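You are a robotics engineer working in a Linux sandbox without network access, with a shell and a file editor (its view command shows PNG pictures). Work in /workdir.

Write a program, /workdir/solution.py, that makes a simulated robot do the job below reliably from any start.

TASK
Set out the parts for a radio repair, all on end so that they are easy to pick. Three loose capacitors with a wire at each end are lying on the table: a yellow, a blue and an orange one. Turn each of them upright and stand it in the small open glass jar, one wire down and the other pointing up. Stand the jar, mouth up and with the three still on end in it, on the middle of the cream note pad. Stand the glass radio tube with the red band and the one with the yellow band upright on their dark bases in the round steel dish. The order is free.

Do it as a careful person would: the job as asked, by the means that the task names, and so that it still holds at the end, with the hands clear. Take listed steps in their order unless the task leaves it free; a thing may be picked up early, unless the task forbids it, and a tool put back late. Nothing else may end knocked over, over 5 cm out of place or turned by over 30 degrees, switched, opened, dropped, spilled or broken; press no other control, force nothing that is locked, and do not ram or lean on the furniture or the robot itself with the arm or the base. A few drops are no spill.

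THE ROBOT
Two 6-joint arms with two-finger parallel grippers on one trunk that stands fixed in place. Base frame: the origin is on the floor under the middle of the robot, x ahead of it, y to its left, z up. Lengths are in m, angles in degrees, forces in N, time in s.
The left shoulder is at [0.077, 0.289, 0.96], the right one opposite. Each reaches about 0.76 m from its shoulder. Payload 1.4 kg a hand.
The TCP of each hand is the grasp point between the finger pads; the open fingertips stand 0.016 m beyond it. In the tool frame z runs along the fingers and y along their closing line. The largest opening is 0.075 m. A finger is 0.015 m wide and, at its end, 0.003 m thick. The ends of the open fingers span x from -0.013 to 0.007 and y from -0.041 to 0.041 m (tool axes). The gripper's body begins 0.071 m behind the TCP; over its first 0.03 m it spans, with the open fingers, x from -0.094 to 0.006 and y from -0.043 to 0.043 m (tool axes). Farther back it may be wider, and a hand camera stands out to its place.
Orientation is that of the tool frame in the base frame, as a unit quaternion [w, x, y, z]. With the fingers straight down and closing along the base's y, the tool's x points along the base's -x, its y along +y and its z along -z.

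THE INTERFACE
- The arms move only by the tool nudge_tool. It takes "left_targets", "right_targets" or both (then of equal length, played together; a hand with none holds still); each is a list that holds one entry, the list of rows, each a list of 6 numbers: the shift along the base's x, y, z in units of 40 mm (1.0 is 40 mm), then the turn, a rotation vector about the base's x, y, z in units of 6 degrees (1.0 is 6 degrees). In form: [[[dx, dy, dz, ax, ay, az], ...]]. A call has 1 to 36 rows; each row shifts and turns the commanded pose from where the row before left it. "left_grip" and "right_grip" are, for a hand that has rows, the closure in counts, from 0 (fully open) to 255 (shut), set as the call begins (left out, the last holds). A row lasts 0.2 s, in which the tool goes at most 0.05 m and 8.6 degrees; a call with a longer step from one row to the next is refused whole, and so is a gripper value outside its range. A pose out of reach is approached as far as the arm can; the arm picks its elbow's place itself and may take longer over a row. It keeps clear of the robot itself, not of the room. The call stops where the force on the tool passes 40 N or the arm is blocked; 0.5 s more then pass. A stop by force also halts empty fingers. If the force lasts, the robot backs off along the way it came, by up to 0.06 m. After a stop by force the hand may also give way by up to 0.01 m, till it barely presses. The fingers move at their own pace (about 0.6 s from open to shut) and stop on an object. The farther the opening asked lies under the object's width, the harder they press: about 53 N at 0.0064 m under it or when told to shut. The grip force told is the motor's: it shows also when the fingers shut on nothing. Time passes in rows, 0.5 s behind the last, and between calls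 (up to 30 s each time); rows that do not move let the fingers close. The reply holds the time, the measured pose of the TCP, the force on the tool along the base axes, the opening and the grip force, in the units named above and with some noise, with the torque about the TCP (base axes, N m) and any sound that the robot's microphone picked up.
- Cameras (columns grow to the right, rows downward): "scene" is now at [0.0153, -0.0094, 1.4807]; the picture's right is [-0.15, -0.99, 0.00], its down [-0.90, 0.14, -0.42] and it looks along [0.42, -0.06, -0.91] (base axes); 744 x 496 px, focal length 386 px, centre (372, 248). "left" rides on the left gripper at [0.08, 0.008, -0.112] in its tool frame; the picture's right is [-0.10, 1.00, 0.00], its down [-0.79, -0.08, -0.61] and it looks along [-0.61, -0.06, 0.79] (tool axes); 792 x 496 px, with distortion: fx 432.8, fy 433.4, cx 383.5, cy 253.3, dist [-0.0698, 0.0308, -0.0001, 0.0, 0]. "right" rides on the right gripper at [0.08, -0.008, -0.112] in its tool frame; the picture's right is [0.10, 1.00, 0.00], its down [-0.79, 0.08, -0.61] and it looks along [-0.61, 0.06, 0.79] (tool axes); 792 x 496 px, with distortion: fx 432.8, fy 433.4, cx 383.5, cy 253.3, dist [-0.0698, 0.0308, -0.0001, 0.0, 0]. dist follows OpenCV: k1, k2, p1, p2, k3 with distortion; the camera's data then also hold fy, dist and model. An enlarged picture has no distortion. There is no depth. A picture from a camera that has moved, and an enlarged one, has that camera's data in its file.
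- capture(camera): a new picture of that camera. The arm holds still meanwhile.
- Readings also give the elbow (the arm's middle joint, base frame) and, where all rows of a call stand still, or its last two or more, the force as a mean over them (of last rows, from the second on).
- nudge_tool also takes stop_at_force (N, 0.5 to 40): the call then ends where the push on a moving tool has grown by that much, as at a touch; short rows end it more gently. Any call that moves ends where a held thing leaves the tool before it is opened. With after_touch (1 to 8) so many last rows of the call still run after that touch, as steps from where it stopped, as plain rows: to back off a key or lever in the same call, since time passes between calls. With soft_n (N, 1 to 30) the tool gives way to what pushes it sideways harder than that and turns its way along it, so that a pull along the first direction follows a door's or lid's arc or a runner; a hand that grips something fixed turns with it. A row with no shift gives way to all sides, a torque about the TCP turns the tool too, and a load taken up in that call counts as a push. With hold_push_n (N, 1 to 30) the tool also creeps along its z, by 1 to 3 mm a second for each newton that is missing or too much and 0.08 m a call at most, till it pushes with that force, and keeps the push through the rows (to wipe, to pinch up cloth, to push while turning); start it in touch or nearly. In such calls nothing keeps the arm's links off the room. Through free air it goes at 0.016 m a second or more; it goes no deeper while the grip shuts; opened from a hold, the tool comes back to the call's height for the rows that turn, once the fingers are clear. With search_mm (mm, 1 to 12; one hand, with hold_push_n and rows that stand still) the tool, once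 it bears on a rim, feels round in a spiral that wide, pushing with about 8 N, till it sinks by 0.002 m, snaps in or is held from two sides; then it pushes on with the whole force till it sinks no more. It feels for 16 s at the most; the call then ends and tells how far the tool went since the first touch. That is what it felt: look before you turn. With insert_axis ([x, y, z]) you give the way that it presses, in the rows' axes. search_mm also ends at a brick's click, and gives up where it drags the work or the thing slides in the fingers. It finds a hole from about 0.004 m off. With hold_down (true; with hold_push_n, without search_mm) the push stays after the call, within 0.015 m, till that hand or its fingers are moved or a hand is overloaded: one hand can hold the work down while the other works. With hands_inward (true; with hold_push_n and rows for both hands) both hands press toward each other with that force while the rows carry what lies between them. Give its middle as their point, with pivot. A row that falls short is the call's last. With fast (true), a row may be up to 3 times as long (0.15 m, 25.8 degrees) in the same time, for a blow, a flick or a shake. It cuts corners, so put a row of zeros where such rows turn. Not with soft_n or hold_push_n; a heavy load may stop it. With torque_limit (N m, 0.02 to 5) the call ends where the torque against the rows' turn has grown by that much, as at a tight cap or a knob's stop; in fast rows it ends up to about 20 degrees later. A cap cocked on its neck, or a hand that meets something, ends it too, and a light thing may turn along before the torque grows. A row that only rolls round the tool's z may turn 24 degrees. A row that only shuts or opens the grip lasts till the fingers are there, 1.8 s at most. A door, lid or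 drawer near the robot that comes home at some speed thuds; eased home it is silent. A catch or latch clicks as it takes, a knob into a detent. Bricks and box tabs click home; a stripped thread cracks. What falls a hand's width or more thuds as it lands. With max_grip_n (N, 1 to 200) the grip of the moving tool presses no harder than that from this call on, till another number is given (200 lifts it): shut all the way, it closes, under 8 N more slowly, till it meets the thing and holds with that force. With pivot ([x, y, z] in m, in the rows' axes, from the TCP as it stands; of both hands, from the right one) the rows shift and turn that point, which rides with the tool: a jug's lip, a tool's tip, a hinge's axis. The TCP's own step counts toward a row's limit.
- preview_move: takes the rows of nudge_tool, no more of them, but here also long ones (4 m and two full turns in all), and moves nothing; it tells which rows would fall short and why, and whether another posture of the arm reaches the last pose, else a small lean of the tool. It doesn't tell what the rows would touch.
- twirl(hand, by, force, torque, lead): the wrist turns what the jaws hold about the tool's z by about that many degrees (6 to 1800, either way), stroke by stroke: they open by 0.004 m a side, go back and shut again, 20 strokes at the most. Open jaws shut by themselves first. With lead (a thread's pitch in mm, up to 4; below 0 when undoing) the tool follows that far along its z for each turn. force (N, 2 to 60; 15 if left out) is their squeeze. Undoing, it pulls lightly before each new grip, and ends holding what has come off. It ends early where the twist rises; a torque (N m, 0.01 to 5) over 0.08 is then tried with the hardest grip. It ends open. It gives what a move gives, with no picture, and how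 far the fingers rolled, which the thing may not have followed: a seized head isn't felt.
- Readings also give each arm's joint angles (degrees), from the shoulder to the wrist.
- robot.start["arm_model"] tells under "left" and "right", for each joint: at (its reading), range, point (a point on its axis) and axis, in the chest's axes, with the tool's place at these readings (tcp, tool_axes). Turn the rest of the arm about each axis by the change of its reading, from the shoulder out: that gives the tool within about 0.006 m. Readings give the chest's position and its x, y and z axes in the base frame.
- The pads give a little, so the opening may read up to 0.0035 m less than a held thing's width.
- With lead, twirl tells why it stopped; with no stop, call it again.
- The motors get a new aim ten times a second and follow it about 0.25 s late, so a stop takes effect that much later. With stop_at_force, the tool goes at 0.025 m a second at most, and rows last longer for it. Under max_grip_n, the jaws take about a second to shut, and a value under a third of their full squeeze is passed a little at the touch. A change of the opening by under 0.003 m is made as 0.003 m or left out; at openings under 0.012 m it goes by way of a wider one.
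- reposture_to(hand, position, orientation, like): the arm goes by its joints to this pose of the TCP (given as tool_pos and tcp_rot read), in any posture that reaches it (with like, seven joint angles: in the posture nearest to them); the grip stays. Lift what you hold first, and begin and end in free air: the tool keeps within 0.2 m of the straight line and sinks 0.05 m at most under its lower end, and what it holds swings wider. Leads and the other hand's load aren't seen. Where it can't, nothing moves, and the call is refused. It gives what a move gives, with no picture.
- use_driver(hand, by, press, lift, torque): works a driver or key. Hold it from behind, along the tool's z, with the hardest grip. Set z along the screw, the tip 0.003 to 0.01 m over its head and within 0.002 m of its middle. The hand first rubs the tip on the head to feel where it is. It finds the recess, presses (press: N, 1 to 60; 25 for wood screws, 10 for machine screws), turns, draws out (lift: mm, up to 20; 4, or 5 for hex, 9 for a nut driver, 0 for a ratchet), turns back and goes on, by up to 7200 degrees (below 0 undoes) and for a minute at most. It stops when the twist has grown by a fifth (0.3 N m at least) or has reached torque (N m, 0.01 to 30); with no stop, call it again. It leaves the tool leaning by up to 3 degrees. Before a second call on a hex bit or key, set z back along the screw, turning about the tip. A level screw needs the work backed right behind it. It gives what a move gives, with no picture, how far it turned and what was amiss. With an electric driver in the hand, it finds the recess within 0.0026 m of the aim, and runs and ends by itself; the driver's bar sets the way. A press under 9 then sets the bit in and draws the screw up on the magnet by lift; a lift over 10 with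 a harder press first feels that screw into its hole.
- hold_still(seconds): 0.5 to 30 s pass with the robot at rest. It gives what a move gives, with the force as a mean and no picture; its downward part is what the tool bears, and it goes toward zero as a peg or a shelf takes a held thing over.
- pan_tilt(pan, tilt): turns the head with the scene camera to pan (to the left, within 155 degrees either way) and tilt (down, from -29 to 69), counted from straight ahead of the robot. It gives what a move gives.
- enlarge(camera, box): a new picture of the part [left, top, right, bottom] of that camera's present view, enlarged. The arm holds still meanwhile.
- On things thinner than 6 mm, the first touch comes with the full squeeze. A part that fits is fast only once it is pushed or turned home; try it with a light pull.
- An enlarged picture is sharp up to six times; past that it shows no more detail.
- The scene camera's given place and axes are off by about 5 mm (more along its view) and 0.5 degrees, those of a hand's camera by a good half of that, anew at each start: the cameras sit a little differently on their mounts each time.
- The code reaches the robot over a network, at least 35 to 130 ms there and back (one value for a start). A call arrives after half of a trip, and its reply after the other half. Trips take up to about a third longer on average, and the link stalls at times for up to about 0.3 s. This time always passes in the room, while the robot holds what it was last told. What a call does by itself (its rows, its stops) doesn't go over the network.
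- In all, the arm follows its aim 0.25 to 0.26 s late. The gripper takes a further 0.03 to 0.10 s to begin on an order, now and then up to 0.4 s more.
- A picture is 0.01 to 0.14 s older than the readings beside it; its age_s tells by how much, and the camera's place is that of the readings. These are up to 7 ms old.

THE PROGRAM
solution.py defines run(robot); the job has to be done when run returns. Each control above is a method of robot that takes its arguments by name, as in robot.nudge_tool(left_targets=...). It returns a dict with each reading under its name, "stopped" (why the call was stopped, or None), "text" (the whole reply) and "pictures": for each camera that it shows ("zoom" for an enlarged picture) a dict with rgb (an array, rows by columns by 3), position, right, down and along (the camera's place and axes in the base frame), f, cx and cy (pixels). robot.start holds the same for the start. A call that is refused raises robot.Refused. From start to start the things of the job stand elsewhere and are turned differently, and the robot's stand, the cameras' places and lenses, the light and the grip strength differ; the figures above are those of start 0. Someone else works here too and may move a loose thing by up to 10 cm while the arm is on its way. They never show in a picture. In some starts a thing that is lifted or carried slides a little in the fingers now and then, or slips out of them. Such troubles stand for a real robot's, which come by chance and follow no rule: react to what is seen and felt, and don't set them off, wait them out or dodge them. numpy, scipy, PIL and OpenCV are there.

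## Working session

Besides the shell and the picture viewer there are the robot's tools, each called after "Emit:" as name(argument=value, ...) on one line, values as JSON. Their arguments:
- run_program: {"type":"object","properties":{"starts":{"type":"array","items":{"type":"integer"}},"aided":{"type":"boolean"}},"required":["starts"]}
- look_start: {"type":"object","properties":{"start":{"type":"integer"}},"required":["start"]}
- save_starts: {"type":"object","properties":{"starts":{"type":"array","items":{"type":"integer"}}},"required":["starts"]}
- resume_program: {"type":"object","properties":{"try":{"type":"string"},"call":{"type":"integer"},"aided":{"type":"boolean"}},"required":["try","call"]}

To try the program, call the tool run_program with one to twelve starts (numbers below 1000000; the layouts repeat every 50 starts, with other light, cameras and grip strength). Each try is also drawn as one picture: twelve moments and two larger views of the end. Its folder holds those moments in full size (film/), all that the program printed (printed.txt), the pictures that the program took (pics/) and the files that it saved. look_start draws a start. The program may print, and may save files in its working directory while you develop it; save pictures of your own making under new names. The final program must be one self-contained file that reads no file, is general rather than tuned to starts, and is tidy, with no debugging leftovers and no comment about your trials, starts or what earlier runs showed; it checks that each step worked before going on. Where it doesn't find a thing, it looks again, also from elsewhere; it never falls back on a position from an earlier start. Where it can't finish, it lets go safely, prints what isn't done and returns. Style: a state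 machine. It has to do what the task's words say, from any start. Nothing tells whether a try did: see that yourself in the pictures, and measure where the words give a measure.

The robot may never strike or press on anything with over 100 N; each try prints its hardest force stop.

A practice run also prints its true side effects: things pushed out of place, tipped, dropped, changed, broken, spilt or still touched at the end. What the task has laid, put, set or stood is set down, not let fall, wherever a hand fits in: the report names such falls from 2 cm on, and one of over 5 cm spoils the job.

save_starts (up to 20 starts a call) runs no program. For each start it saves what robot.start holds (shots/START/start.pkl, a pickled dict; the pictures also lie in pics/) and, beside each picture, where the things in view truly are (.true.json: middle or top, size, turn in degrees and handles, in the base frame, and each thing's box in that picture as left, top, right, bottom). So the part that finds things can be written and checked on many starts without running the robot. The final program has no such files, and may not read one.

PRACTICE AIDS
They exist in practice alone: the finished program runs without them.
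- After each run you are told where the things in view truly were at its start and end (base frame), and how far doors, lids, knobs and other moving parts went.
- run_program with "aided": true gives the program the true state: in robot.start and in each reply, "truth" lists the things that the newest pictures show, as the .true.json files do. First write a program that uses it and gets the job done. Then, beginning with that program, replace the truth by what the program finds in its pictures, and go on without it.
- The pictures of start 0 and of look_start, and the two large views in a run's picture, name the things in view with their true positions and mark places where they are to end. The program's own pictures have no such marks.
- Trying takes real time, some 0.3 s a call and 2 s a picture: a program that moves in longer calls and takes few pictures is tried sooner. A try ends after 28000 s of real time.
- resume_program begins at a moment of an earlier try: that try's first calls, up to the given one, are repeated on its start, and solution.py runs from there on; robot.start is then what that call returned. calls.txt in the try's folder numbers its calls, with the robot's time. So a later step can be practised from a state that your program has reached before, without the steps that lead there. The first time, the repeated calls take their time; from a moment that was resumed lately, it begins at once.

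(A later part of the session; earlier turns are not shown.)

Emit:
run_program(starts=[0,1,3,4,5,6,7,8], aided=true)

```text
start 0: the program ran to its end; ended at 401 s after 211 calls; force stops 0; side effects: none; picture: runs/013_start0/film.png
truly, at the start (base frame, m): electrolytic capacitor middle [0.415, 0.092, 0.766], turned 88.0 degrees; nut jar top [0.541, -0.055, 0.764], turned 9.0 degrees; dipped film capacitor middle [0.443, -0.192, 0.767], turned -176.0 degrees; polyester capacitor middle [0.518, 0.117, 0.765], turned -16.0 degrees; small glass jar middle [0.541, -0.055, 0.786], turned 9.0 degrees; stock list pad middle [0.452, 0.267, 0.762], turned -60.0 degrees; six-volt radio tube middle [0.546, -0.156, 0.802], turned -133.0 degrees; four-volt radio tube middle [0.546, -0.263, 0.807], turned -24.0 degrees; steel parts dish middle [0.49, -0.414, 0.781], turned 124.0 degrees; old paper capacitor middle [0.635, -0.285, 0.768], turned -80.0 degrees; jar lid middle [0.62, 0.25, 0.766], turned -90.0 degrees; large carbon resistor middle [0.635, -0.05, 0.764], turned -82.0 degrees
truly, at the end (base frame, m): electrolytic capacitor middle [0.442, 0.27, 0.814], turned 167.0 degrees; nut jar top [0.452, 0.268, 0.768], turned 46.0 degrees; dipped film capacitor middle [0.458, 0.273, 0.814], turned 65.0 degrees; polyester capacitor middle [0.455, 0.259, 0.811], turned -169.0 degrees; small glass jar middle [0.452, 0.268, 0.79], turned 46.0 degrees; stock list pad middle [0.452, 0.267, 0.762], turned -60.0 degrees; six-volt radio tube middle [0.518, -0.422, 0.816], turned -165.0 degrees; dish top [0.49, -0.414, 0.774], turned 124.0 degrees; four-volt radio tube middle [0.486, -0.387, 0.821], turned -73.0 degrees; steel parts dish middle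 [0.49, -0.414, 0.781], turned 124.0 degrees; sponge middle [0.55, -0.59, 0.776]
truly, parts that move: tester test key slides from 0 (shut) to 2 (open) mm: -0 at the start, -0 to -0 on the way, -0 at the end; tester range dial turns from 0 (shut) to 120 (open) degrees: 0 at the start, 0 to 0 on the way, 0 at the end; parts scale tare button slides from 0 (shut) to 2 (open) mm: -0 at the start, -0 to -0 on the way, -0 at the end; left sprung contact slides from 0 (shut) to 1 (open) mm: -0 at the start, -0 to -0 on the way, -0 at the end
END jar-pad [ 0  1 28] caps [ 6  5 50]/101 [-10   2  50]/93 [ 3 -9 47]/95 tubes [28 -8 35]/0 [-4 27 40]/0
END calls 211 t 400.6 real 593 {'pan_tilt': 1, 'nudge_tool': 460, 'enlarge': 18, 'capture': 90}

start 1: the program ran to its end; ended at 666 s after 345 calls; force stops 0; side effects: none; picture: runs/013_start1/film.png
truly, at the start (base frame, m): electrolytic capacitor middle [0.358, 0.203, 0.766], turned -136.0 degrees; nut jar top [0.347, 0.125, 0.764], turned -1.0 degrees; dipped film capacitor middle [0.379, -0.082, 0.767], turned 78.0 degrees; polyester capacitor middle [0.43, 0.189, 0.765], turned 76.0 degrees; small glass jar middle [0.347, 0.125, 0.786], turned -1.0 degrees; stock list pad middle [0.439, 0.344, 0.762], turned -77.0 degrees; six-volt radio tube middle [0.446, -0.037, 0.802], turned 156.0 degrees; dish top [0.41, -0.318, 0.774], turned -45.0 degrees; four-volt radio tube middle [0.546, -0.296, 0.807], turned 10.0 degrees; steel parts dish middle [0.41, -0.318, 0.781], turned -45.0 degrees; large carbon resistor middle [0.585, 0.05, 0.764], turned -82.0 degrees; old paper capacitor middle [0.585, -0.185, 0.768], turned -80.0 degrees; jar lid middle [0.57, 0.35, 0.766], turned -90.0 degrees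; film resistor middle [0.635, 0.015, 0.764], turned -102.0 degrees; tester test key middle [0.691, -0.184, 0.8], slid to -0.0 (shut 0.0, open 0.002); tester range dial middle [0.693, -0.234, 0.808], turned to 0.0 degrees (shut 0.0, open 120.0)
truly, at the end (base frame, m): electrolytic capacitor middle [0.448, 0.338, 0.811], turned -117.0 degrees; nut jar top [0.44, 0.343, 0.768], turned 61.0 degrees; dipped film capacitor middle [0.433, 0.338, 0.813], turned -130.0 degrees; polyester capacitor middle [0.44, 0.354, 0.815], turned -57.0 degrees; small glass jar middle [0.44, 0.343, 0.79], turned 61.0 degrees; stock list pad middle [0.439, 0.344, 0.762], turned -77.0 degrees; six-volt radio tube middle [0.44, -0.32, 0.816], turned 124.0 degrees; dish top [0.41, -0.318, 0.774], turned -45.0 degrees; four-volt radio tube middle [0.402, -0.293, 0.821], turned -5.0 degrees; steel parts dish middle [0.41, -0.318, 0.781], turned -45.0 degrees; sponge middle [0.5, -0.49, 0.776]; parts scale tare button middle [0.604, -0.46, 0.779], slid to -0.0 (shut 0.0, open 0.002); unsealed disc pouch middle [0.46, -0.78, 0.764], turned -96.0 degrees; jar lid middle [0.57, 0.35, 0.766], turned -90.0 degrees
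truly, parts that move: tester test key slides from 0 (shut) to 2 (open) mm: -0 at the start, -0 to -0 on the way, -0 at the end; tester range dial turns from 0 (shut) to 120 (open) degrees: 0 at the start, 0 to 0 on the way, 0 at the end; parts scale tare button slides from 0 (shut) to 2 (open) mm: -0 at the start, -0 to -0 on the way, -0 at the end
Setback: the orange capacitor met something on its way into the jar.
Setback: the orange capacitor met something on its way into the jar.
Setback: the blue capacitor met something on its way into the jar.
Setback: the blue capacitor met something on its way into the jar.
Setback: the blue capacitor met something on its way into the jar.
END jar-pad [ 1 -1 28] caps [-7 -5 49]/100 [ 8 -5 47]/68 [ 0 11 51]/98 tubes [30 -2 35]/0 [-8 25 40]/0
END calls 345 t 665.2 real 948 {'pan_tilt': 1, 'nudge_tool': 753, 'enlarge': 32, 'capture': 123}

start 3: the program ran to its end; ended at 404 s after 211 calls; force stops 0; side effects: none; picture: runs/013_start3/film.png
truly, at the start (base frame, m): electrolytic capacitor middle [0.483, 0.014, 0.766], turned 20.0 degrees; nut jar top [0.61, 0.034, 0.764], turned 157.0 degrees; dipped film capacitor middle [0.451, -0.178, 0.767], turned -111.0 degrees; polyester capacitor middle [0.617, 0.131, 0.765], turned 152.0 degrees; small glass jar middle [0.61, 0.034, 0.786], turned 157.0 degrees; stock list pad middle [0.467, 0.311, 0.762], turned -42.0 degrees; six-volt radio tube middle [0.598, -0.126, 0.802], turned 108.0 degrees; four-volt radio tube middle [0.635, -0.249, 0.807], turned 162.0 degrees; steel parts dish middle [0.542, -0.394, 0.781], turned 13.0 degrees; old paper capacitor middle [0.685, -0.285, 0.768], turned -80.0 degrees; jar lid middle [0.67, 0.25, 0.766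], turned -90.0 degrees; large carbon resistor middle [0.685, -0.05, 0.764], turned -82.0 degrees
truly, at the end (base frame, m): electrolytic capacitor middle [0.48, 0.317, 0.815], turned -149.0 degrees; nut jar top [0.472, 0.312, 0.768], turned -173.0 degrees; dipped film capacitor middle [0.472, 0.303, 0.815], turned 115.0 degrees; polyester capacitor middle [0.468, 0.317, 0.814], turned -41.0 degrees; small glass jar middle [0.472, 0.312, 0.79], turned -173.0 degrees; stock list pad middle [0.467, 0.311, 0.762], turned -42.0 degrees; six-volt radio tube middle [0.573, -0.401, 0.816], turned 82.0 degrees; dish top [0.542, -0.394, 0.774], turned 13.0 degrees; four-volt radio tube middle [0.529, -0.415, 0.821], turned 174.0 degrees; steel parts dish middle [0.542, -0.394, 0.781], turned 13.0 degrees; sponge middle [0.6, -0.59, 0.776]
truly, parts that move: tester test key slides from 0 (shut) to 2 (open) mm: -0 at the start, -0 to -0 on the way, -0 at the end; tester range dial turns from 0 (shut) to 120 (open) degrees: 0 at the start, 0 to 0 on the way, 0 at the end; right sprung contact slides from 0 (shut) to 1 (open) mm: -0 at the start, -0 to -0 on the way, -0 at the end; left sprung contact slides from 0 (shut) to 1 (open) mm: -0 at the start, -0 to -0 on the way, -0 at the end; parts scale tare button slides from 0 (shut) to 2 (open) mm: -0 at the start, -0 to -0 on the way, -0 at the end
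END jar-pad [ 5  1 28] caps [ 0 -9 51]/83 [ 8  5 51]/93 [-4  5 50]/82 tubes [31 -7 35]/0 [-13 -21  40]/0
END calls 211 t 403.6 real 591 {'pan_tilt': 1, 'nudge_tool': 455, 'enlarge': 17, 'capture': 96}

start 4: the program ran to its end; ended at 399 s after 202 calls; force stops 0; side effects: none; picture: runs/013_start4/film.png
truly, at the start (base frame, m): electrolytic capacitor middle [0.383, 0.038, 0.766], turned -160.0 degrees; nut jar top [0.574, 0.095, 0.764], turned 74.0 degrees; dipped film capacitor middle [0.353, -0.096, 0.767], turned 86.0 degrees; polyester capacitor middle [0.449, 0.156, 0.765], turned 177.0 degrees; small glass jar middle [0.574, 0.095, 0.786], turned 74.0 degrees; stock list pad middle [0.492, 0.326, 0.762], turned -107.0 degrees; six-volt radio tube middle [0.578, -0.123, 0.802], turned 7.0 degrees; dish top [0.402, -0.352, 0.774], turned -179.0 degrees; four-volt radio tube middle [0.514, -0.221, 0.807], turned -50.0 degrees; steel parts dish middle [0.402, -0.352, 0.781], turned -179.0 degrees; old paper capacitor middle [0.635, -0.235, 0.768], turned -80.0 degrees; large carbon resistor middle [0.635, 0.0, 0.764], turned -82.0 degrees; jar lid middle [0.62, 0.3, 0.766], turned -90.0 degrees; film resistor middle [0.685, -0.035, 0.764], turned -102.0 degrees; tester test key middle [0.741, -0.234, 0.8], slid to -0.0 (shut 0.0, open 0.002); sponge middle [0.55, -0.54, 0.776]
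truly, at the end (base frame, m): electrolytic capacitor middle [0.383, 0.038, 0.766], turned -160.0 degrees; nut jar top [0.492, 0.326, 0.768], turned 97.0 degrees; dipped film capacitor middle [0.49, 0.317, 0.815], turned -106.0 degrees; polyester capacitor middle [0.449, 0.156, 0.765], turned 177.0 degrees; small glass jar middle [0.492, 0.326, 0.79], turned 97.0 degrees; stock list pad middle [0.492, 0.326, 0.762], turned -107.0 degrees; six-volt radio tube middle [0.431, -0.356, 0.816], turned -29.0 degrees; dish top [0.402, -0.352, 0.774], turned -179.0 degrees; four-volt radio tube middle [0.386, -0.374, 0.821], turned -44.0 degrees; steel parts dish middle [0.402, -0.352, 0.781], turned -179.0 degrees; large carbon resistor middle [0.635, 0.0, 0.764], turned -82.0 degrees; sponge middle [0.55, -0.54, 0.776]; film resistor middle [0.685, -0.035, 0.764], turned -102.0 degrees; old paper capacitor middle [0.635, -0.235, 0.768], turned -80.0 degrees; jar lid middle [0.62, 0.3, 0.766], turned -90.0 degrees
truly, parts that move: tester test key slides from 0 (shut) to 2 (open) mm: -0 at the start, -0 to -0 on the way, -0 at the end; tester range dial turns from 0 (shut) to 120 (open) degrees: 0 at the start, 0 to 0 on the way, 0 at the end; left sprung contact slides from 0 (shut) to 1 (open) mm: -0 at the start, -0 to -0 on the way, -0 at the end; parts scale tare button slides from 0 (shut) to 2 (open) mm: -0 at the start, -0 to -0 on the way, -0 at the end; right sprung contact slides from 0 (shut) to 1 (open) mm: -0 at the start, -0 to -0 on the way, -0 at the end; top steel drawer chest drawer slides from 0 (shut) to 315 (open) mm: 0 at the start, 0 to 0 on the way, 0 at the end
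   STOP call 45 t: 103.4 left_tool_pos: [0.2436, 0.5175, 1.0065] left_tcp_rot: [0.019, -0.307, 0.951, 0.037] left_contact_force: [0.1, -0.1, 0.4] left_torque: [0.01, -0.01, -0.01] left_width: 0.0749 left_gripper_force: 0.0 left_joint angles: [-46.6, 8.7, 0.0, 88.8, 78.6, 92.7, -10.9] left_elbow: [0.1012, 0.344, 1.2
Setback: the right arm stopped: stopped in row 4 (right hand): the held thing left the tool; the commanded pose is now the measured one.
Setback: the dish is not seen where it should be.
Setback: the fingers did not close on the orange capacitor.
Setback: the left arm fell short of its aim.
Setback: the left arm fell short of its aim.
Setback: the left arm fell short of its aim.
Not done: the blue capacitor is not in its place.
Not done: the yellow capacitor is not in its place.
END jar-pad [ 0  0 28] caps [-2 -9 51]/82 [-109 -288    2]/0 [ -43 -170    1]/0 tubes [29 -4 35]/0 [-16 -22  40]/0
END calls 202 t 398.9 real 569 {'pan_tilt': 1, 'nudge_tool': 438, 'enlarge': 22, 'capture': 85}

start 5: the program ran to its end; ended at 408 s after 205 calls; force stops 0; side effects: none; picture: runs/013_start5/film.png
truly, at the start (base frame, m): electrolytic capacitor middle [0.398, 0.194, 0.766], turned -20.0 degrees; nut jar top [0.385, 0.092, 0.764], turned 100.0 degrees; dipped film capacitor middle [0.479, 0.029, 0.767], turned 176.0 degrees; polyester capacitor middle [0.507, 0.196, 0.765], turned -100.0 degrees; small glass jar middle [0.385, 0.092, 0.786], turned 100.0 degrees; stock list pad middle [0.402, 0.362, 0.762], turned -70.0 degrees; six-volt radio tube middle [0.541, -0.017, 0.802], turned -19.0 degrees; dish top [0.405, -0.279, 0.774], turned -7.0 degrees; four-volt radio tube middle [0.469, -0.122, 0.807], turned -8.0 degrees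; steel parts dish middle [0.405, -0.279, 0.781], turned -7.0 degrees; jar lid middle [0.62, 0.35, 0.766], turned -90.0 degrees; large carbon resistor middle [0.635, 0.05, 0.764], turned -82.0 degrees; old paper capacitor middle [0.635, -0.185, 0.768], turned -80.0 degrees; film resistor middle [0.685, 0.015, 0.764], turned -102.0 degrees
truly, at the end (base frame, m): electrolytic capacitor middle [0.398, 0.194, 0.766], turned -20.0 degrees; nut jar top [0.404, 0.363, 0.768], turned 149.0 degrees; dipped film capacitor middle [0.408, 0.355, 0.815], turned -69.0 degrees; polyester capacitor middle [0.404, 0.373, 0.814], turned -65.0 degrees; small glass jar middle [0.404, 0.363, 0.79], turned 149.0 degrees; stock list pad middle [0.402, 0.362, 0.762], turned -70.0 degrees; six-volt radio tube middle [0.43, -0.273, 0.816], turned -48.0 degrees; dish top [0.405, -0.279, 0.774], turned -7.0 degrees; four-volt radio tube middle [0.39, -0.301, 0.821], turned -2.0 degrees; steel parts dish middle [0.405, -0.279, 0.781], turned -7.0 degrees; sponge middle [0.55, -0.49, 0.776]; jar lid middle [0.62, 0.35, 0.766], turned -90.0 degrees; unsealed disc pouch middle [0.51, -0.78, 0.764], turned -96.0 degrees
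truly, parts that move: tester test key slides from 0 (shut) to 2 (open) mm: -0 at the start, -0 to -0 on the way, -0 at the end; tester range dial turns from 0 (shut) to 120 (open) degrees: 0 at the start, 0 to 0 on the way, 0 at the end; left sprung contact slides from 0 (shut) to 1 (open) mm: -0 at the start, -0 to -0 on the way, -0 at the end; parts scale tare button slides from 0 (shut) to 2 (open) mm: -0 at the start, -0 to -0 on the way, -0 at the end
Setback: the left arm fell short of its aim.
Setback: the left arm fell short of its aim.
Setback: the left arm fell short of its aim.
Setback: the left arm fell short of its aim.
Setback: the left arm fell short of its aim.
Setback: the left arm fell short of its aim.
Not done: the blue capacitor is not in its place.
END jar-pad [ 2  1 28] caps [ 4 -8 51]/82 [  -6 -169    2]/0 [ 0 10 50]/100 tubes [25  6 35]/0 [-15 -22  40]/0
END calls 205 t 407.7 real 587 {'pan_tilt': 1, 'nudge_tool': 450, 'enlarge': 27, 'capture': 80}

start 6: the program ran to its end; ended at 487 s after 259 calls; force stops 0; side effects: none; picture: runs/013_start6/film.png
truly, at the start (base frame, m): electrolytic capacitor middle [0.453, 0.254, 0.766], turned -104.0 degrees; nut jar top [0.362, 0.074, 0.764], turned -16.0 degrees; dipped film capacitor middle [0.377, -0.076, 0.767], turned 35.0 degrees; polyester capacitor middle [0.517, 0.052, 0.765], turned -111.0 degrees; small glass jar middle [0.362, 0.074, 0.786], turned -16.0 degrees; stock list pad middle [0.433, 0.401, 0.762], turned -136.0 degrees; six-volt radio tube middle [0.469, -0.075, 0.802], turned -7.0 degrees; dish top [0.433, -0.326, 0.774], turned -113.0 degrees; four-volt radio tube middle [0.541, -0.164, 0.807], turned 23.0 degrees; steel parts dish middle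 [0.433, -0.326, 0.781], turned -113.0 degrees; old paper capacitor middle [0.635, -0.185, 0.768], turned -80.0 degrees; jar lid middle [0.62, 0.35, 0.766], turned -90.0 degrees; large carbon resistor middle [0.635, 0.05, 0.764], turned -82.0 degrees
truly, at the end (base frame, m): electrolytic capacitor middle [0.428, 0.411, 0.811], turned 31.0 degrees; nut jar top [0.433, 0.403, 0.768], turned 49.0 degrees; dipped film capacitor middle [0.441, 0.403, 0.81], turned 103.0 degrees; polyester capacitor middle [0.43, 0.392, 0.815], turned 109.0 degrees; small glass jar middle [0.433, 0.403, 0.79], turned 49.0 degrees; stock list pad middle [0.433, 0.401, 0.762], turned -136.0 degrees; six-volt radio tube middle [0.461, -0.33, 0.816], turned -36.0 degrees; dish top [0.433, -0.326, 0.774], turned -113.0 degrees; four-volt radio tube middle [0.425, -0.303, 0.821], turned -23.0 degrees; jar lid middle [0.62, 0.35, 0.766], turned -90.0 degrees; steel parts dish middle [0.433, -0.326, 0.781], turned -113.0 degrees; dial cord middle [0.751, 0.264, 0.761]; large carbon resistor middle [0.635, 0.05, 0.764], turned -82.0 degrees; sponge middle [0.55, -0.49, 0.776]; disc capacitor bag middle [0.784, 0.455, 0.775], turned -94.0 degrees; film resistor middle [0.685, 0.015, 0.764], turned -102.0 degrees
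truly, parts that move: tester test key slides from 0 (shut) to 2 (open) mm: -0 at the start, -0 to -0 on the way, -0 at the end; tester range dial turns from 0 (shut) to 120 (open) degrees: 0 at the start, 0 to 0 on the way, 0 at the end; parts scale tare button slides from 0 (shut) to 2 (open) mm: -0 at the start, -0 to -0 on the way, -0 at the end
Setback: the blue capacitor met something on its way into the jar.
Setback: the yellow capacitor met something on its way into the jar.
Setback: no clear path for the left arm.
Setback: no clear path for the left arm.
Setback: no clear path for the left arm.
Setback: no clear path for the left arm.
END jar-pad [ 0  2 28] caps [ 8  0 46]/64 [-5  8 47]/97 [ -3 -11  51]/96 tubes [28 -4 35]/0 [-8 23 40]/0
END calls 259 t 486.5 real 723 {'pan_tilt': 1, 'nudge_tool': 568, 'enlarge': 17, 'capture': 108}

start 7: the program ran to its end; ended at 412 s after 211 calls; force stops 0; side effects: none; picture: runs/013_start7/film.png
truly, at the start (base frame, m): electrolytic capacitor middle [0.322, 0.11, 0.766], turned -41.0 degrees; nut jar top [0.39, -0.067, 0.764], turned 68.0 degrees; dipped film capacitor middle [0.334, -0.044, 0.767], turned -91.0 degrees; polyester capacitor middle [0.488, 0.065, 0.765], turned 163.0 degrees; small glass jar middle [0.39, -0.067, 0.786], turned 68.0 degrees; stock list pad middle [0.385, 0.357, 0.762], turned 19.0 degrees; six-volt radio tube middle [0.525, -0.012, 0.802], turned 82.0 degrees; dish top [0.428, -0.27, 0.774], turned 89.0 degrees; four-volt radio tube middle [0.518, -0.078, 0.807], turned -170.0 degrees; steel parts dish middle [0.428, -0.27, 0.781], turned 89.0 degrees; large carbon resistor middle [0.585, 0.0, 0.764], turned -82.0 degrees; jar lid middle [0.57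, 0.3, 0.766], turned -90.0 degrees; old paper capacitor middle [0.585, -0.235, 0.768], turned -80.0 degrees; film resistor middle [0.635, -0.035, 0.764], turned -102.0 degrees; dial cord middle [0.701, 0.214, 0.761]
truly, at the end (base frame, m): electrolytic capacitor middle [0.322, 0.11, 0.766], turned -41.0 degrees; nut jar top [0.388, 0.358, 0.768], turned 131.0 degrees; dipped film capacitor middle [0.386, 0.349, 0.815], turned 43.0 degrees; polyester capacitor middle [0.396, 0.365, 0.814], turned 41.0 degrees; small glass jar middle [0.388, 0.358, 0.79], turned 131.0 degrees; stock list pad middle [0.385, 0.357, 0.762], turned 19.0 degrees; six-volt radio tube middle [0.457, -0.267, 0.816], turned 20.0 degrees; dish top [0.428, -0.27, 0.774], turned 89.0 degrees; four-volt radio tube middle [0.424, -0.294, 0.821], turned -165.0 degrees; sponge middle [0.5, -0.54, 0.776]; steel parts dish middle [0.428, -0.27, 0.781], turned 89.0 degrees; jar lid middle [0.57, 0.3, 0.766], turned -90.0 degrees; parts scale tare button middle [0.604, -0.51, 0.779], slid to -0.0 (shut 0.0, open 0.002)
truly, parts that move: parts scale tare button slides from 0 (shut) to 2 (open) mm: -0 at the start, -0 to -0 on the way, -0 at the end; tester test key slides from 0 (shut) to 2 (open) mm: -0 at the start, -0 to -0 on the way, -0 at the end; tester range dial turns from 0 (shut) to 120 (open) degrees: 0 at the start, 0 to 0 on the way, 0 at the end; left sprung contact slides from 0 (shut) to 1 (open) mm: -0 at the start, -0 to -0 on the way, -0 at the end
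Setback: the left arm fell short of its aim.
Setback: the left arm fell short of its aim.
Setback: the left arm fell short of its aim.
Setback: the yellow capacitor is not seen where it should be.
Setback: the left arm fell short of its aim.
Setback: the left arm fell short of its aim.
Not done: the blue capacitor is not in its place.
END jar-pad [ 3  1 28] caps [-2 -9 51]/86 [ -66 -248    2]/0 [ 8  7 50]/92 tubes [29  3 35]/0 [ -4 -24  40]/0
END calls 211 t 412.3 real 585 {'pan_tilt': 1, 'nudge_tool': 451, 'enlarge': 24, 'capture': 83}

start 8: the program ran to its end; ended at 424 s after 217 calls; force stops 0; side effects: none; picture: runs/013_start8/film.png
truly, at the start (base frame, m): electrolytic capacitor middle [0.423, 0.176, 0.766], turned -144.0 degrees; nut jar top [0.379, 0.047, 0.764], turned -82.0 degrees; dipped film capacitor middle [0.397, -0.073, 0.767], turned -52.0 degrees; polyester capacitor middle [0.597, 0.127, 0.765], turned 78.0 degrees; small glass jar middle [0.379, 0.047, 0.786], turned -82.0 degrees; stock list pad middle [0.407, 0.314, 0.762], turned -78.0 degrees; six-volt radio tube middle [0.591, -0.057, 0.802], turned -63.0 degrees; dish top [0.418, -0.265, 0.774], turned 165.0 degrees; steel parts dish middle [0.418, -0.265, 0.781], turned 165.0 degrees; old paper capacitor middle [0.635, -0.185, 0.768], turned -80.0 degrees; large carbon resistor middle [0.635, 0.05, 0.764], turned -82.0 degrees; jar lid middle [0.62, 0.35, 0.766], turned -90.0 degrees
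truly, at the end (base frame, m): electrolytic capacitor middle [0.411, 0.32, 0.812], turned -50.0 degrees; nut jar top [0.407, 0.313, 0.768], turned -44.0 degrees; dipped film capacitor middle [0.408, 0.305, 0.813], turned 113.0 degrees; polyester capacitor middle [0.396, 0.312, 0.812], turned 95.0 degrees; small glass jar middle [0.407, 0.313, 0.79], turned -44.0 degrees; stock list pad middle [0.407, 0.314, 0.762], turned -78.0 degrees; six-volt radio tube middle [0.447, -0.262, 0.816], turned -87.0 degrees; dish top [0.418, -0.265, 0.774], turned 165.0 degrees; four-volt radio tube middle [0.41, -0.291, 0.821], turned -52.0 degrees; steel parts dish middle [0.418, -0.265, 0.781], turned 165.0 degrees; sponge middle [0.55, -0.49, 0.776]
truly, parts that move: tester test key slides from 0 (shut) to 2 (open) mm: -0 at the start, -0 to -0 on the way, -0 at the end; tester range dial turns from 0 (shut) to 120 (open) degrees: 0 at the start, 0 to 0 on the way, 0 at the end; parts scale tare button slides from 0 (shut) to 2 (open) mm: -0 at the start, -0 to -0 on the way, -0 at the end; left sprung contact slides from 0 (shut) to 1 (open) mm: -0 at the start, -0 to -0 on the way, -0 at the end
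Setback: the yellow capacitor is not seen where it should be.
END jar-pad [ 0 -1 28] caps [ 1 -8 49]/75 [ 4  7 48]/76 [-11  -1  48]/76 tubes [29  3 35]/0 [ -8 -26  40]/0
END calls 217 t 423.6 real 624 {'pan_tilt': 1, 'nudge_tool': 481, 'enlarge': 22, 'capture': 94}
```

```bash
cd /workdir; ls; wc -l src/*.py dev/hooks.py; cat src/f_arm.py src/g_bench.py
```

```text
chk1.py
dev
lay_a.png
lay_b.png
pics
runs
shots
solution.py
src
start0
tools_layout.py
v.png
v1.png
  207 src/a_geometry.py
  143 src/b_shapes.py
  142 src/c_views.py
  304 src/d_world.py
  178 src/e_survey.py
  113 src/f_arm.py
  142 src/g_bench.py
  376 src/h_plan.py
  309 src/i_job.py
   80 dev/hooks.py
 1994 total


# ---------------------------------------------------------------- moving an arm

FAST, CAREFUL, GENTLE = 30 * MM, 12 * MM, 4 * MM


def tool_as_read(reply, side):
    quaternion = np.roll(reply[f"{side}_tcp_rot"], -1)
    return Pose(np.array(reply[f"{side}_tool_pos"]), Rotation.from_quat(quaternion).as_matrix())


class Arm:
    """Moves one arm. Each joint is led by its friction, so that it comes to rest where it should."""

    FRICTION = DEG * np.array([0.12, 0.6, 0.33, 0.13, 0.22, 0.2])
    STILL = [[0.0] * 6]

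    def __init__(self, robot, side, chain, world):
        self.robot, self.side, self.chain, self.world = robot, side, chain, world
        self.slack = np.zeros(6)
        self._read(robot.start)

    def _read(self, reply):
        self.q = self.chain.inverse(tool_as_read(reply, self.side))
        if self.q is None:
            self.q = np.radians(reply[f"{self.side}_joint angles"])[self.chain.moving]
        self.width = reply[f"{self.side}_width"]

    @property
    def posture(self):
        return Posture(self.q, np.clip(self.slack / self.FRICTION, -1, 1))

    @property
    def pose(self):
        return self.world.tool(self.side, self.posture)

    def _nudge(self, rows, **options):
        try:
            reply = self.robot.nudge_tool(**{f"{self.side}_targets": [rows]}, **options)
        except self.robot.Refused as refusal:
            raise Setback(f"the {self.side} arm refused a move: {refusal}") from refusal
        self._read(reply)
        if reply["stopped"]:
            self.slack = np.zeros(6)
            raise Setback(f"the {self.side} arm stopped: {reply['stopped']}")

    def _paced(self, path, step):
        """The path, resampled to rows that set off and end softly."""
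        poses = [self.chain.forward(q)[0] for q in path]
        efforts = [max(np.linalg.norm(b.p - a.p), np.linalg.norm(turn_vector(b.R @ a.R.T)) * FAST / (5 * DEG))
                   for a, b in zip(poses, poses[1:])]
        marks = np.r_[0, np.cumsum(efforts) + 1e-9]
        count = int(marks[-1] / step) + 2
        speeds = np.minimum(np.minimum(np.arange(1, count + 1), np.arange(count, 0, -1)) / 2, 1)
        spots = np.r_[0, np.cumsum(speeds)] / speeds.sum() * marks[-1]
        return np.column_stack([np.interp(spots, marks, joint) for joint in path.T])

    def follow(self, path, step, pressing=False):
        """Goes through these joint angles; raises a Setback where it is stopped or falls short."""
        path = self._paced(np.vstack([self.q, path]), step)
        moving = np.ptp(path, axis=0) > 0.06 * DEG
        commands = [self.chain.forward(self.q + self.slack)[0]]
        for before, after in zip(path, path[1:]):
            self.slack = np.where(moving & (after != before), self.FRICTION * np.sign(after - before), self.slack)
            commands.append(self.chain.forward(after + self.slack)[0])
        rows = [np.r_[(b.p - a.p) / (40 * MM), turn_vector(b.R @ a.R.T) / (6 * DEG)].tolist()
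                for a, b in zip(commands, commands[1:])] + 2 * self.STILL
        for first in range(0, len(rows), 36):
            self._nudge(rows[first:first + 36])
        self.slack += path[-1] - self.q
        if not pressing:
            self.slack = np.clip(self.slack, -self.FRICTION, self.FRICTION)
        if np.linalg.norm(self.chain.forward(path[-1])[0].p - self.chain.forward(self.q)[0].p) > 25 * MM:
            raise Setback(f"the {self.side} arm fell short of its aim")

    def line_to(self, pose, step, pressing=False):
        play = self.posture.play
        path = [self.world.joints_for(self.side, spot, play) for spot in self.pose.line_to(pose)]
        if any(q is None for q in path):
            raise Setback(f"the {self.side} arm cannot reach that far")
        self.follow(path, step, pressing)

    def settle_at(self, pose, step=CAREFUL, within=2 * MM):
        """Goes straight to a pose and takes out what is left of the error."""
        for _ in range(3):
            here = self.pose
            if np.linalg.norm(here.p - pose.p) < within and np.linalg.norm(turn_vector(here.R @ pose.R.T)) < 2 * DEG:
                return
            self.line_to(pose, step)

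    def feel_to(self, pose, step=CAREFUL / 2):
        """A short move on which something may be in the way; returns whether the hand got there."""
        way = unit(pose.p - self.pose.p)
        self.line_to(pose, step, pressing=True)
        if (pose.p - self.pose.p) @ way > 4 * MM:
            self.line_to(pose.shifted(way * MM), step, pressing=True)
        return (pose.p - self.pose.p) @ way < 5 * MM

    def touch_down(self, pose, reach=16 * MM):
        """Lowers the hand to a pose, and on past it, until it is held up; it then presses lightly."""
        for depth in np.arange(4 * MM, reach, 3 * MM):
            self.line_to(pose.shifted(-UP * depth), GENTLE, pressing=True)
            if self.pose.p[2] - (pose.p[2] - depth) > 2.5 * MM:
                return
        raise Setback(f"the {self.side} hand felt nothing under it")

    def open_to(self, width):
        closure = int(np.clip(round(255 * (1 - width / OPEN)), 0, 255))
        self._nudge(5 * self.STILL, **{f"{self.side}_grip": closure})

    def grip(self, force):
        self._nudge(9 * self.STILL, max_grip_n=force, **{f"{self.side}_grip": 255})


# ---------------------------------------------------------------- the bench as it is seen

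class Bench:
    """Takes the pictures and keeps what is known of the things."""

    SURVEY_FOCAL = 900

    def __init__(self, robot):
        self.robot = robot
        start = robot.start
        chest = pose_from(start["chest position"], *start["chest axes"])
        self.chains = {side: Chain(start["arm_model"][side], chest) for side in SIDES}
        self.mounts = {side: tool_as_read(start, side).inverse() @ camera_of(start["pictures"][side])
                       for side in SIDES}
        self.things = things_of_the_job()
        self.capacitors, self.tubes = self.things[:3], self.things[4:6]
        self.jar, self.pad, self.dish = self.things[3], self.things[6], self.things[7]
        self.world = World(self.chains, self.mounts, self.things)
        self.samples = {side: [start["pictures"][side]] for side in SIDES}
        self.head_white = None
        self.clutter, self.room = np.zeros((0, 3)), None

    # -- what is known

    def pose(self, thing):
        return self.world.pose(thing)

    def on_bench(self):
        return [thing for thing in self.things if thing.frame is not None and not thing.holder]

    def cloud(self, thing):
        return self.pose(thing).apply(thing.surface)

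    def is_upright(self, thing):
        return abs(self.pose(thing).axis[2]) > 0.7

    def floor(self, place):
        """The height over the bench of what a thing at this place rests on."""
        if self.dish.frame is not None and flat_distance(place, self.pose(self.dish).p) < DISH_RIM[1]:
            return DISH_FLOOR[0]
        if self.pad.frame is not None and (abs(self.pose(self.pad).inverse().apply(place)[:2]) < PAD_SIZE[:2] / 2).all():
            return PAD_SIZE[2]
        return 0.0

    def in_jar(self, thing):
        return (thing.kind == "capacitor" and thing in self.on_bench() and self.jar.frame is not None
                and self.is_upright(thing) and flat_distance(self.pose(thing).p, self.pose(self.jar).p) < 25 * MM)

    def riders(self, thing):
        """What goes along when this thing is moved."""
        return [other for other in self.capacitors if thing is self.jar and self.in_jar(other)]

    def rest(self, thing, pose, doubt=5 * MM):
        """Notes that a thing stands or lies at about this pose."""
        upright = abs(pose.axis[2]) > 0.7
        if upright and thing.kind == "capacitor":
            height, tilt = 1.5 * MM, 6 * DEG
        elif upright or thing.kind == "capacitor":
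            height, tilt = 0.25 * MM, 0.3 * DEG
        else:
            height, tilt = 0.5 * MM, 3 * DEG
        self.world.put(thing, pose, np.r_[doubt, doubt, height, tilt, tilt, 6 * DEG])

    def settled(self, thing, pose):
        """The pose that a thing comes to when it is let go just over a level floor."""
        floor = self.floor(pose.p)
        if abs(pose.axis[2]) > 0.7 and thing.kind != "capacitor":
            return standing(pose.p, height=floor)
        return lying(pose.p, heading_of(pose.axis), floor + thing.width / 2)

    # -- pictures

    def head_view(self):
        """The whole bench, from two enlargements of the head camera's picture."""
        scene = self.robot.start["pictures"]["scene"]
        height, width = np.array(scene["rgb"].shape[:2]) * scene["f"] / self.SURVEY_FOCAL
        tiles = [self.robot.enlarge(camera="scene", box=[left, scene["cy"] - height / 2, left + width,
                                                         scene["cy"] + height / 2])["pictures"]["zoom"]
                 for left in (scene["cx"] - width, scene["cx"])]
        if self.head_white is None:
            self.head_white = white_of(tiles)
        return Sighting(self.world, View(stitched(*tiles), self.head_white))

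    def hand_view(self, arm, wanted=()):
        picture = self.robot.capture(camera=arm.side)["pictures"][arm.side]
        if len(self.samples[arm.side]) < 5:
            self.samples[arm.side].append(picture)
        view = View(picture, white_of(self.samples[arm.side]))
        q = arm.chain.inverse(view.camera @ self.mounts[arm.side].inverse())
        view.side, view.width = arm.side, arm.width
        view.posture = Posture(arm.q if q is None else q, arm.posture.play)
        return Sighting(self.world, view, wanted)

    def look(self, arm, wanted=(), fingertips=False):
        """Corrects the estimate by a picture of the hand's camera; returns (found, missed)."""
        held = [thing for thing in self.things if thing.holder == arm.side]
        return self.hand_view(arm, wanted).match(self.on_bench() + held + [None] * fingertips)

    def find(self, survey, thing):
        if thing.kind == "pad":
            return survey.find_pad(thing)
        if thing.kind == "dish":
            return survey.find_dish(thing)
        if thing.kind == "jar":
            return survey.find_jar(thing, self.floor)
        if thing.kind == "tube":
            return survey.find_tube(thing, self.floor)
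        if self.jar in self.on_bench():
            pose = survey.find_in_jar(thing, self.pose(self.jar))
            if pose is not None:
                return pose
        taken = [self.cloud(other) for other in self.tubes + [self.jar] if other in self.on_bench()]
        return survey.find_capacitor(thing, self.floor, taken)

    def lost(self):
        return [thing for thing in self.things if thing.frame is None]

    def search(self, sighting, things):
        """Forgets where these things were, and looks for them all over a view."""
        for thing in things:
            thing.frame = None
        for thing in reversed(self.things):
            if thing in things:
                sighting.refresh()
                pose = self.find(Survey(sighting), thing)
                if pose is not None:
                    self.rest(thing, pose)
        sighting.match(self.on_bench())

    def survey(self, arms_away=True):
        """Looks the bench over with the head camera; returns the things that are not where they were."""
        sighting = self.head_view()
        before = self.world.snapshot()
        _, missed = sighting.match(self.on_bench())
        self.world.restore(before)
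        changed = self.lost() + missed + self.riders(self.jar) * (self.jar in missed)
        self.search(sighting, changed)
        if arms_away:
            self.clutter, self.room = Survey(sighting).clutter([self.cloud(thing) for thing in self.on_bench()])
        return changed
```

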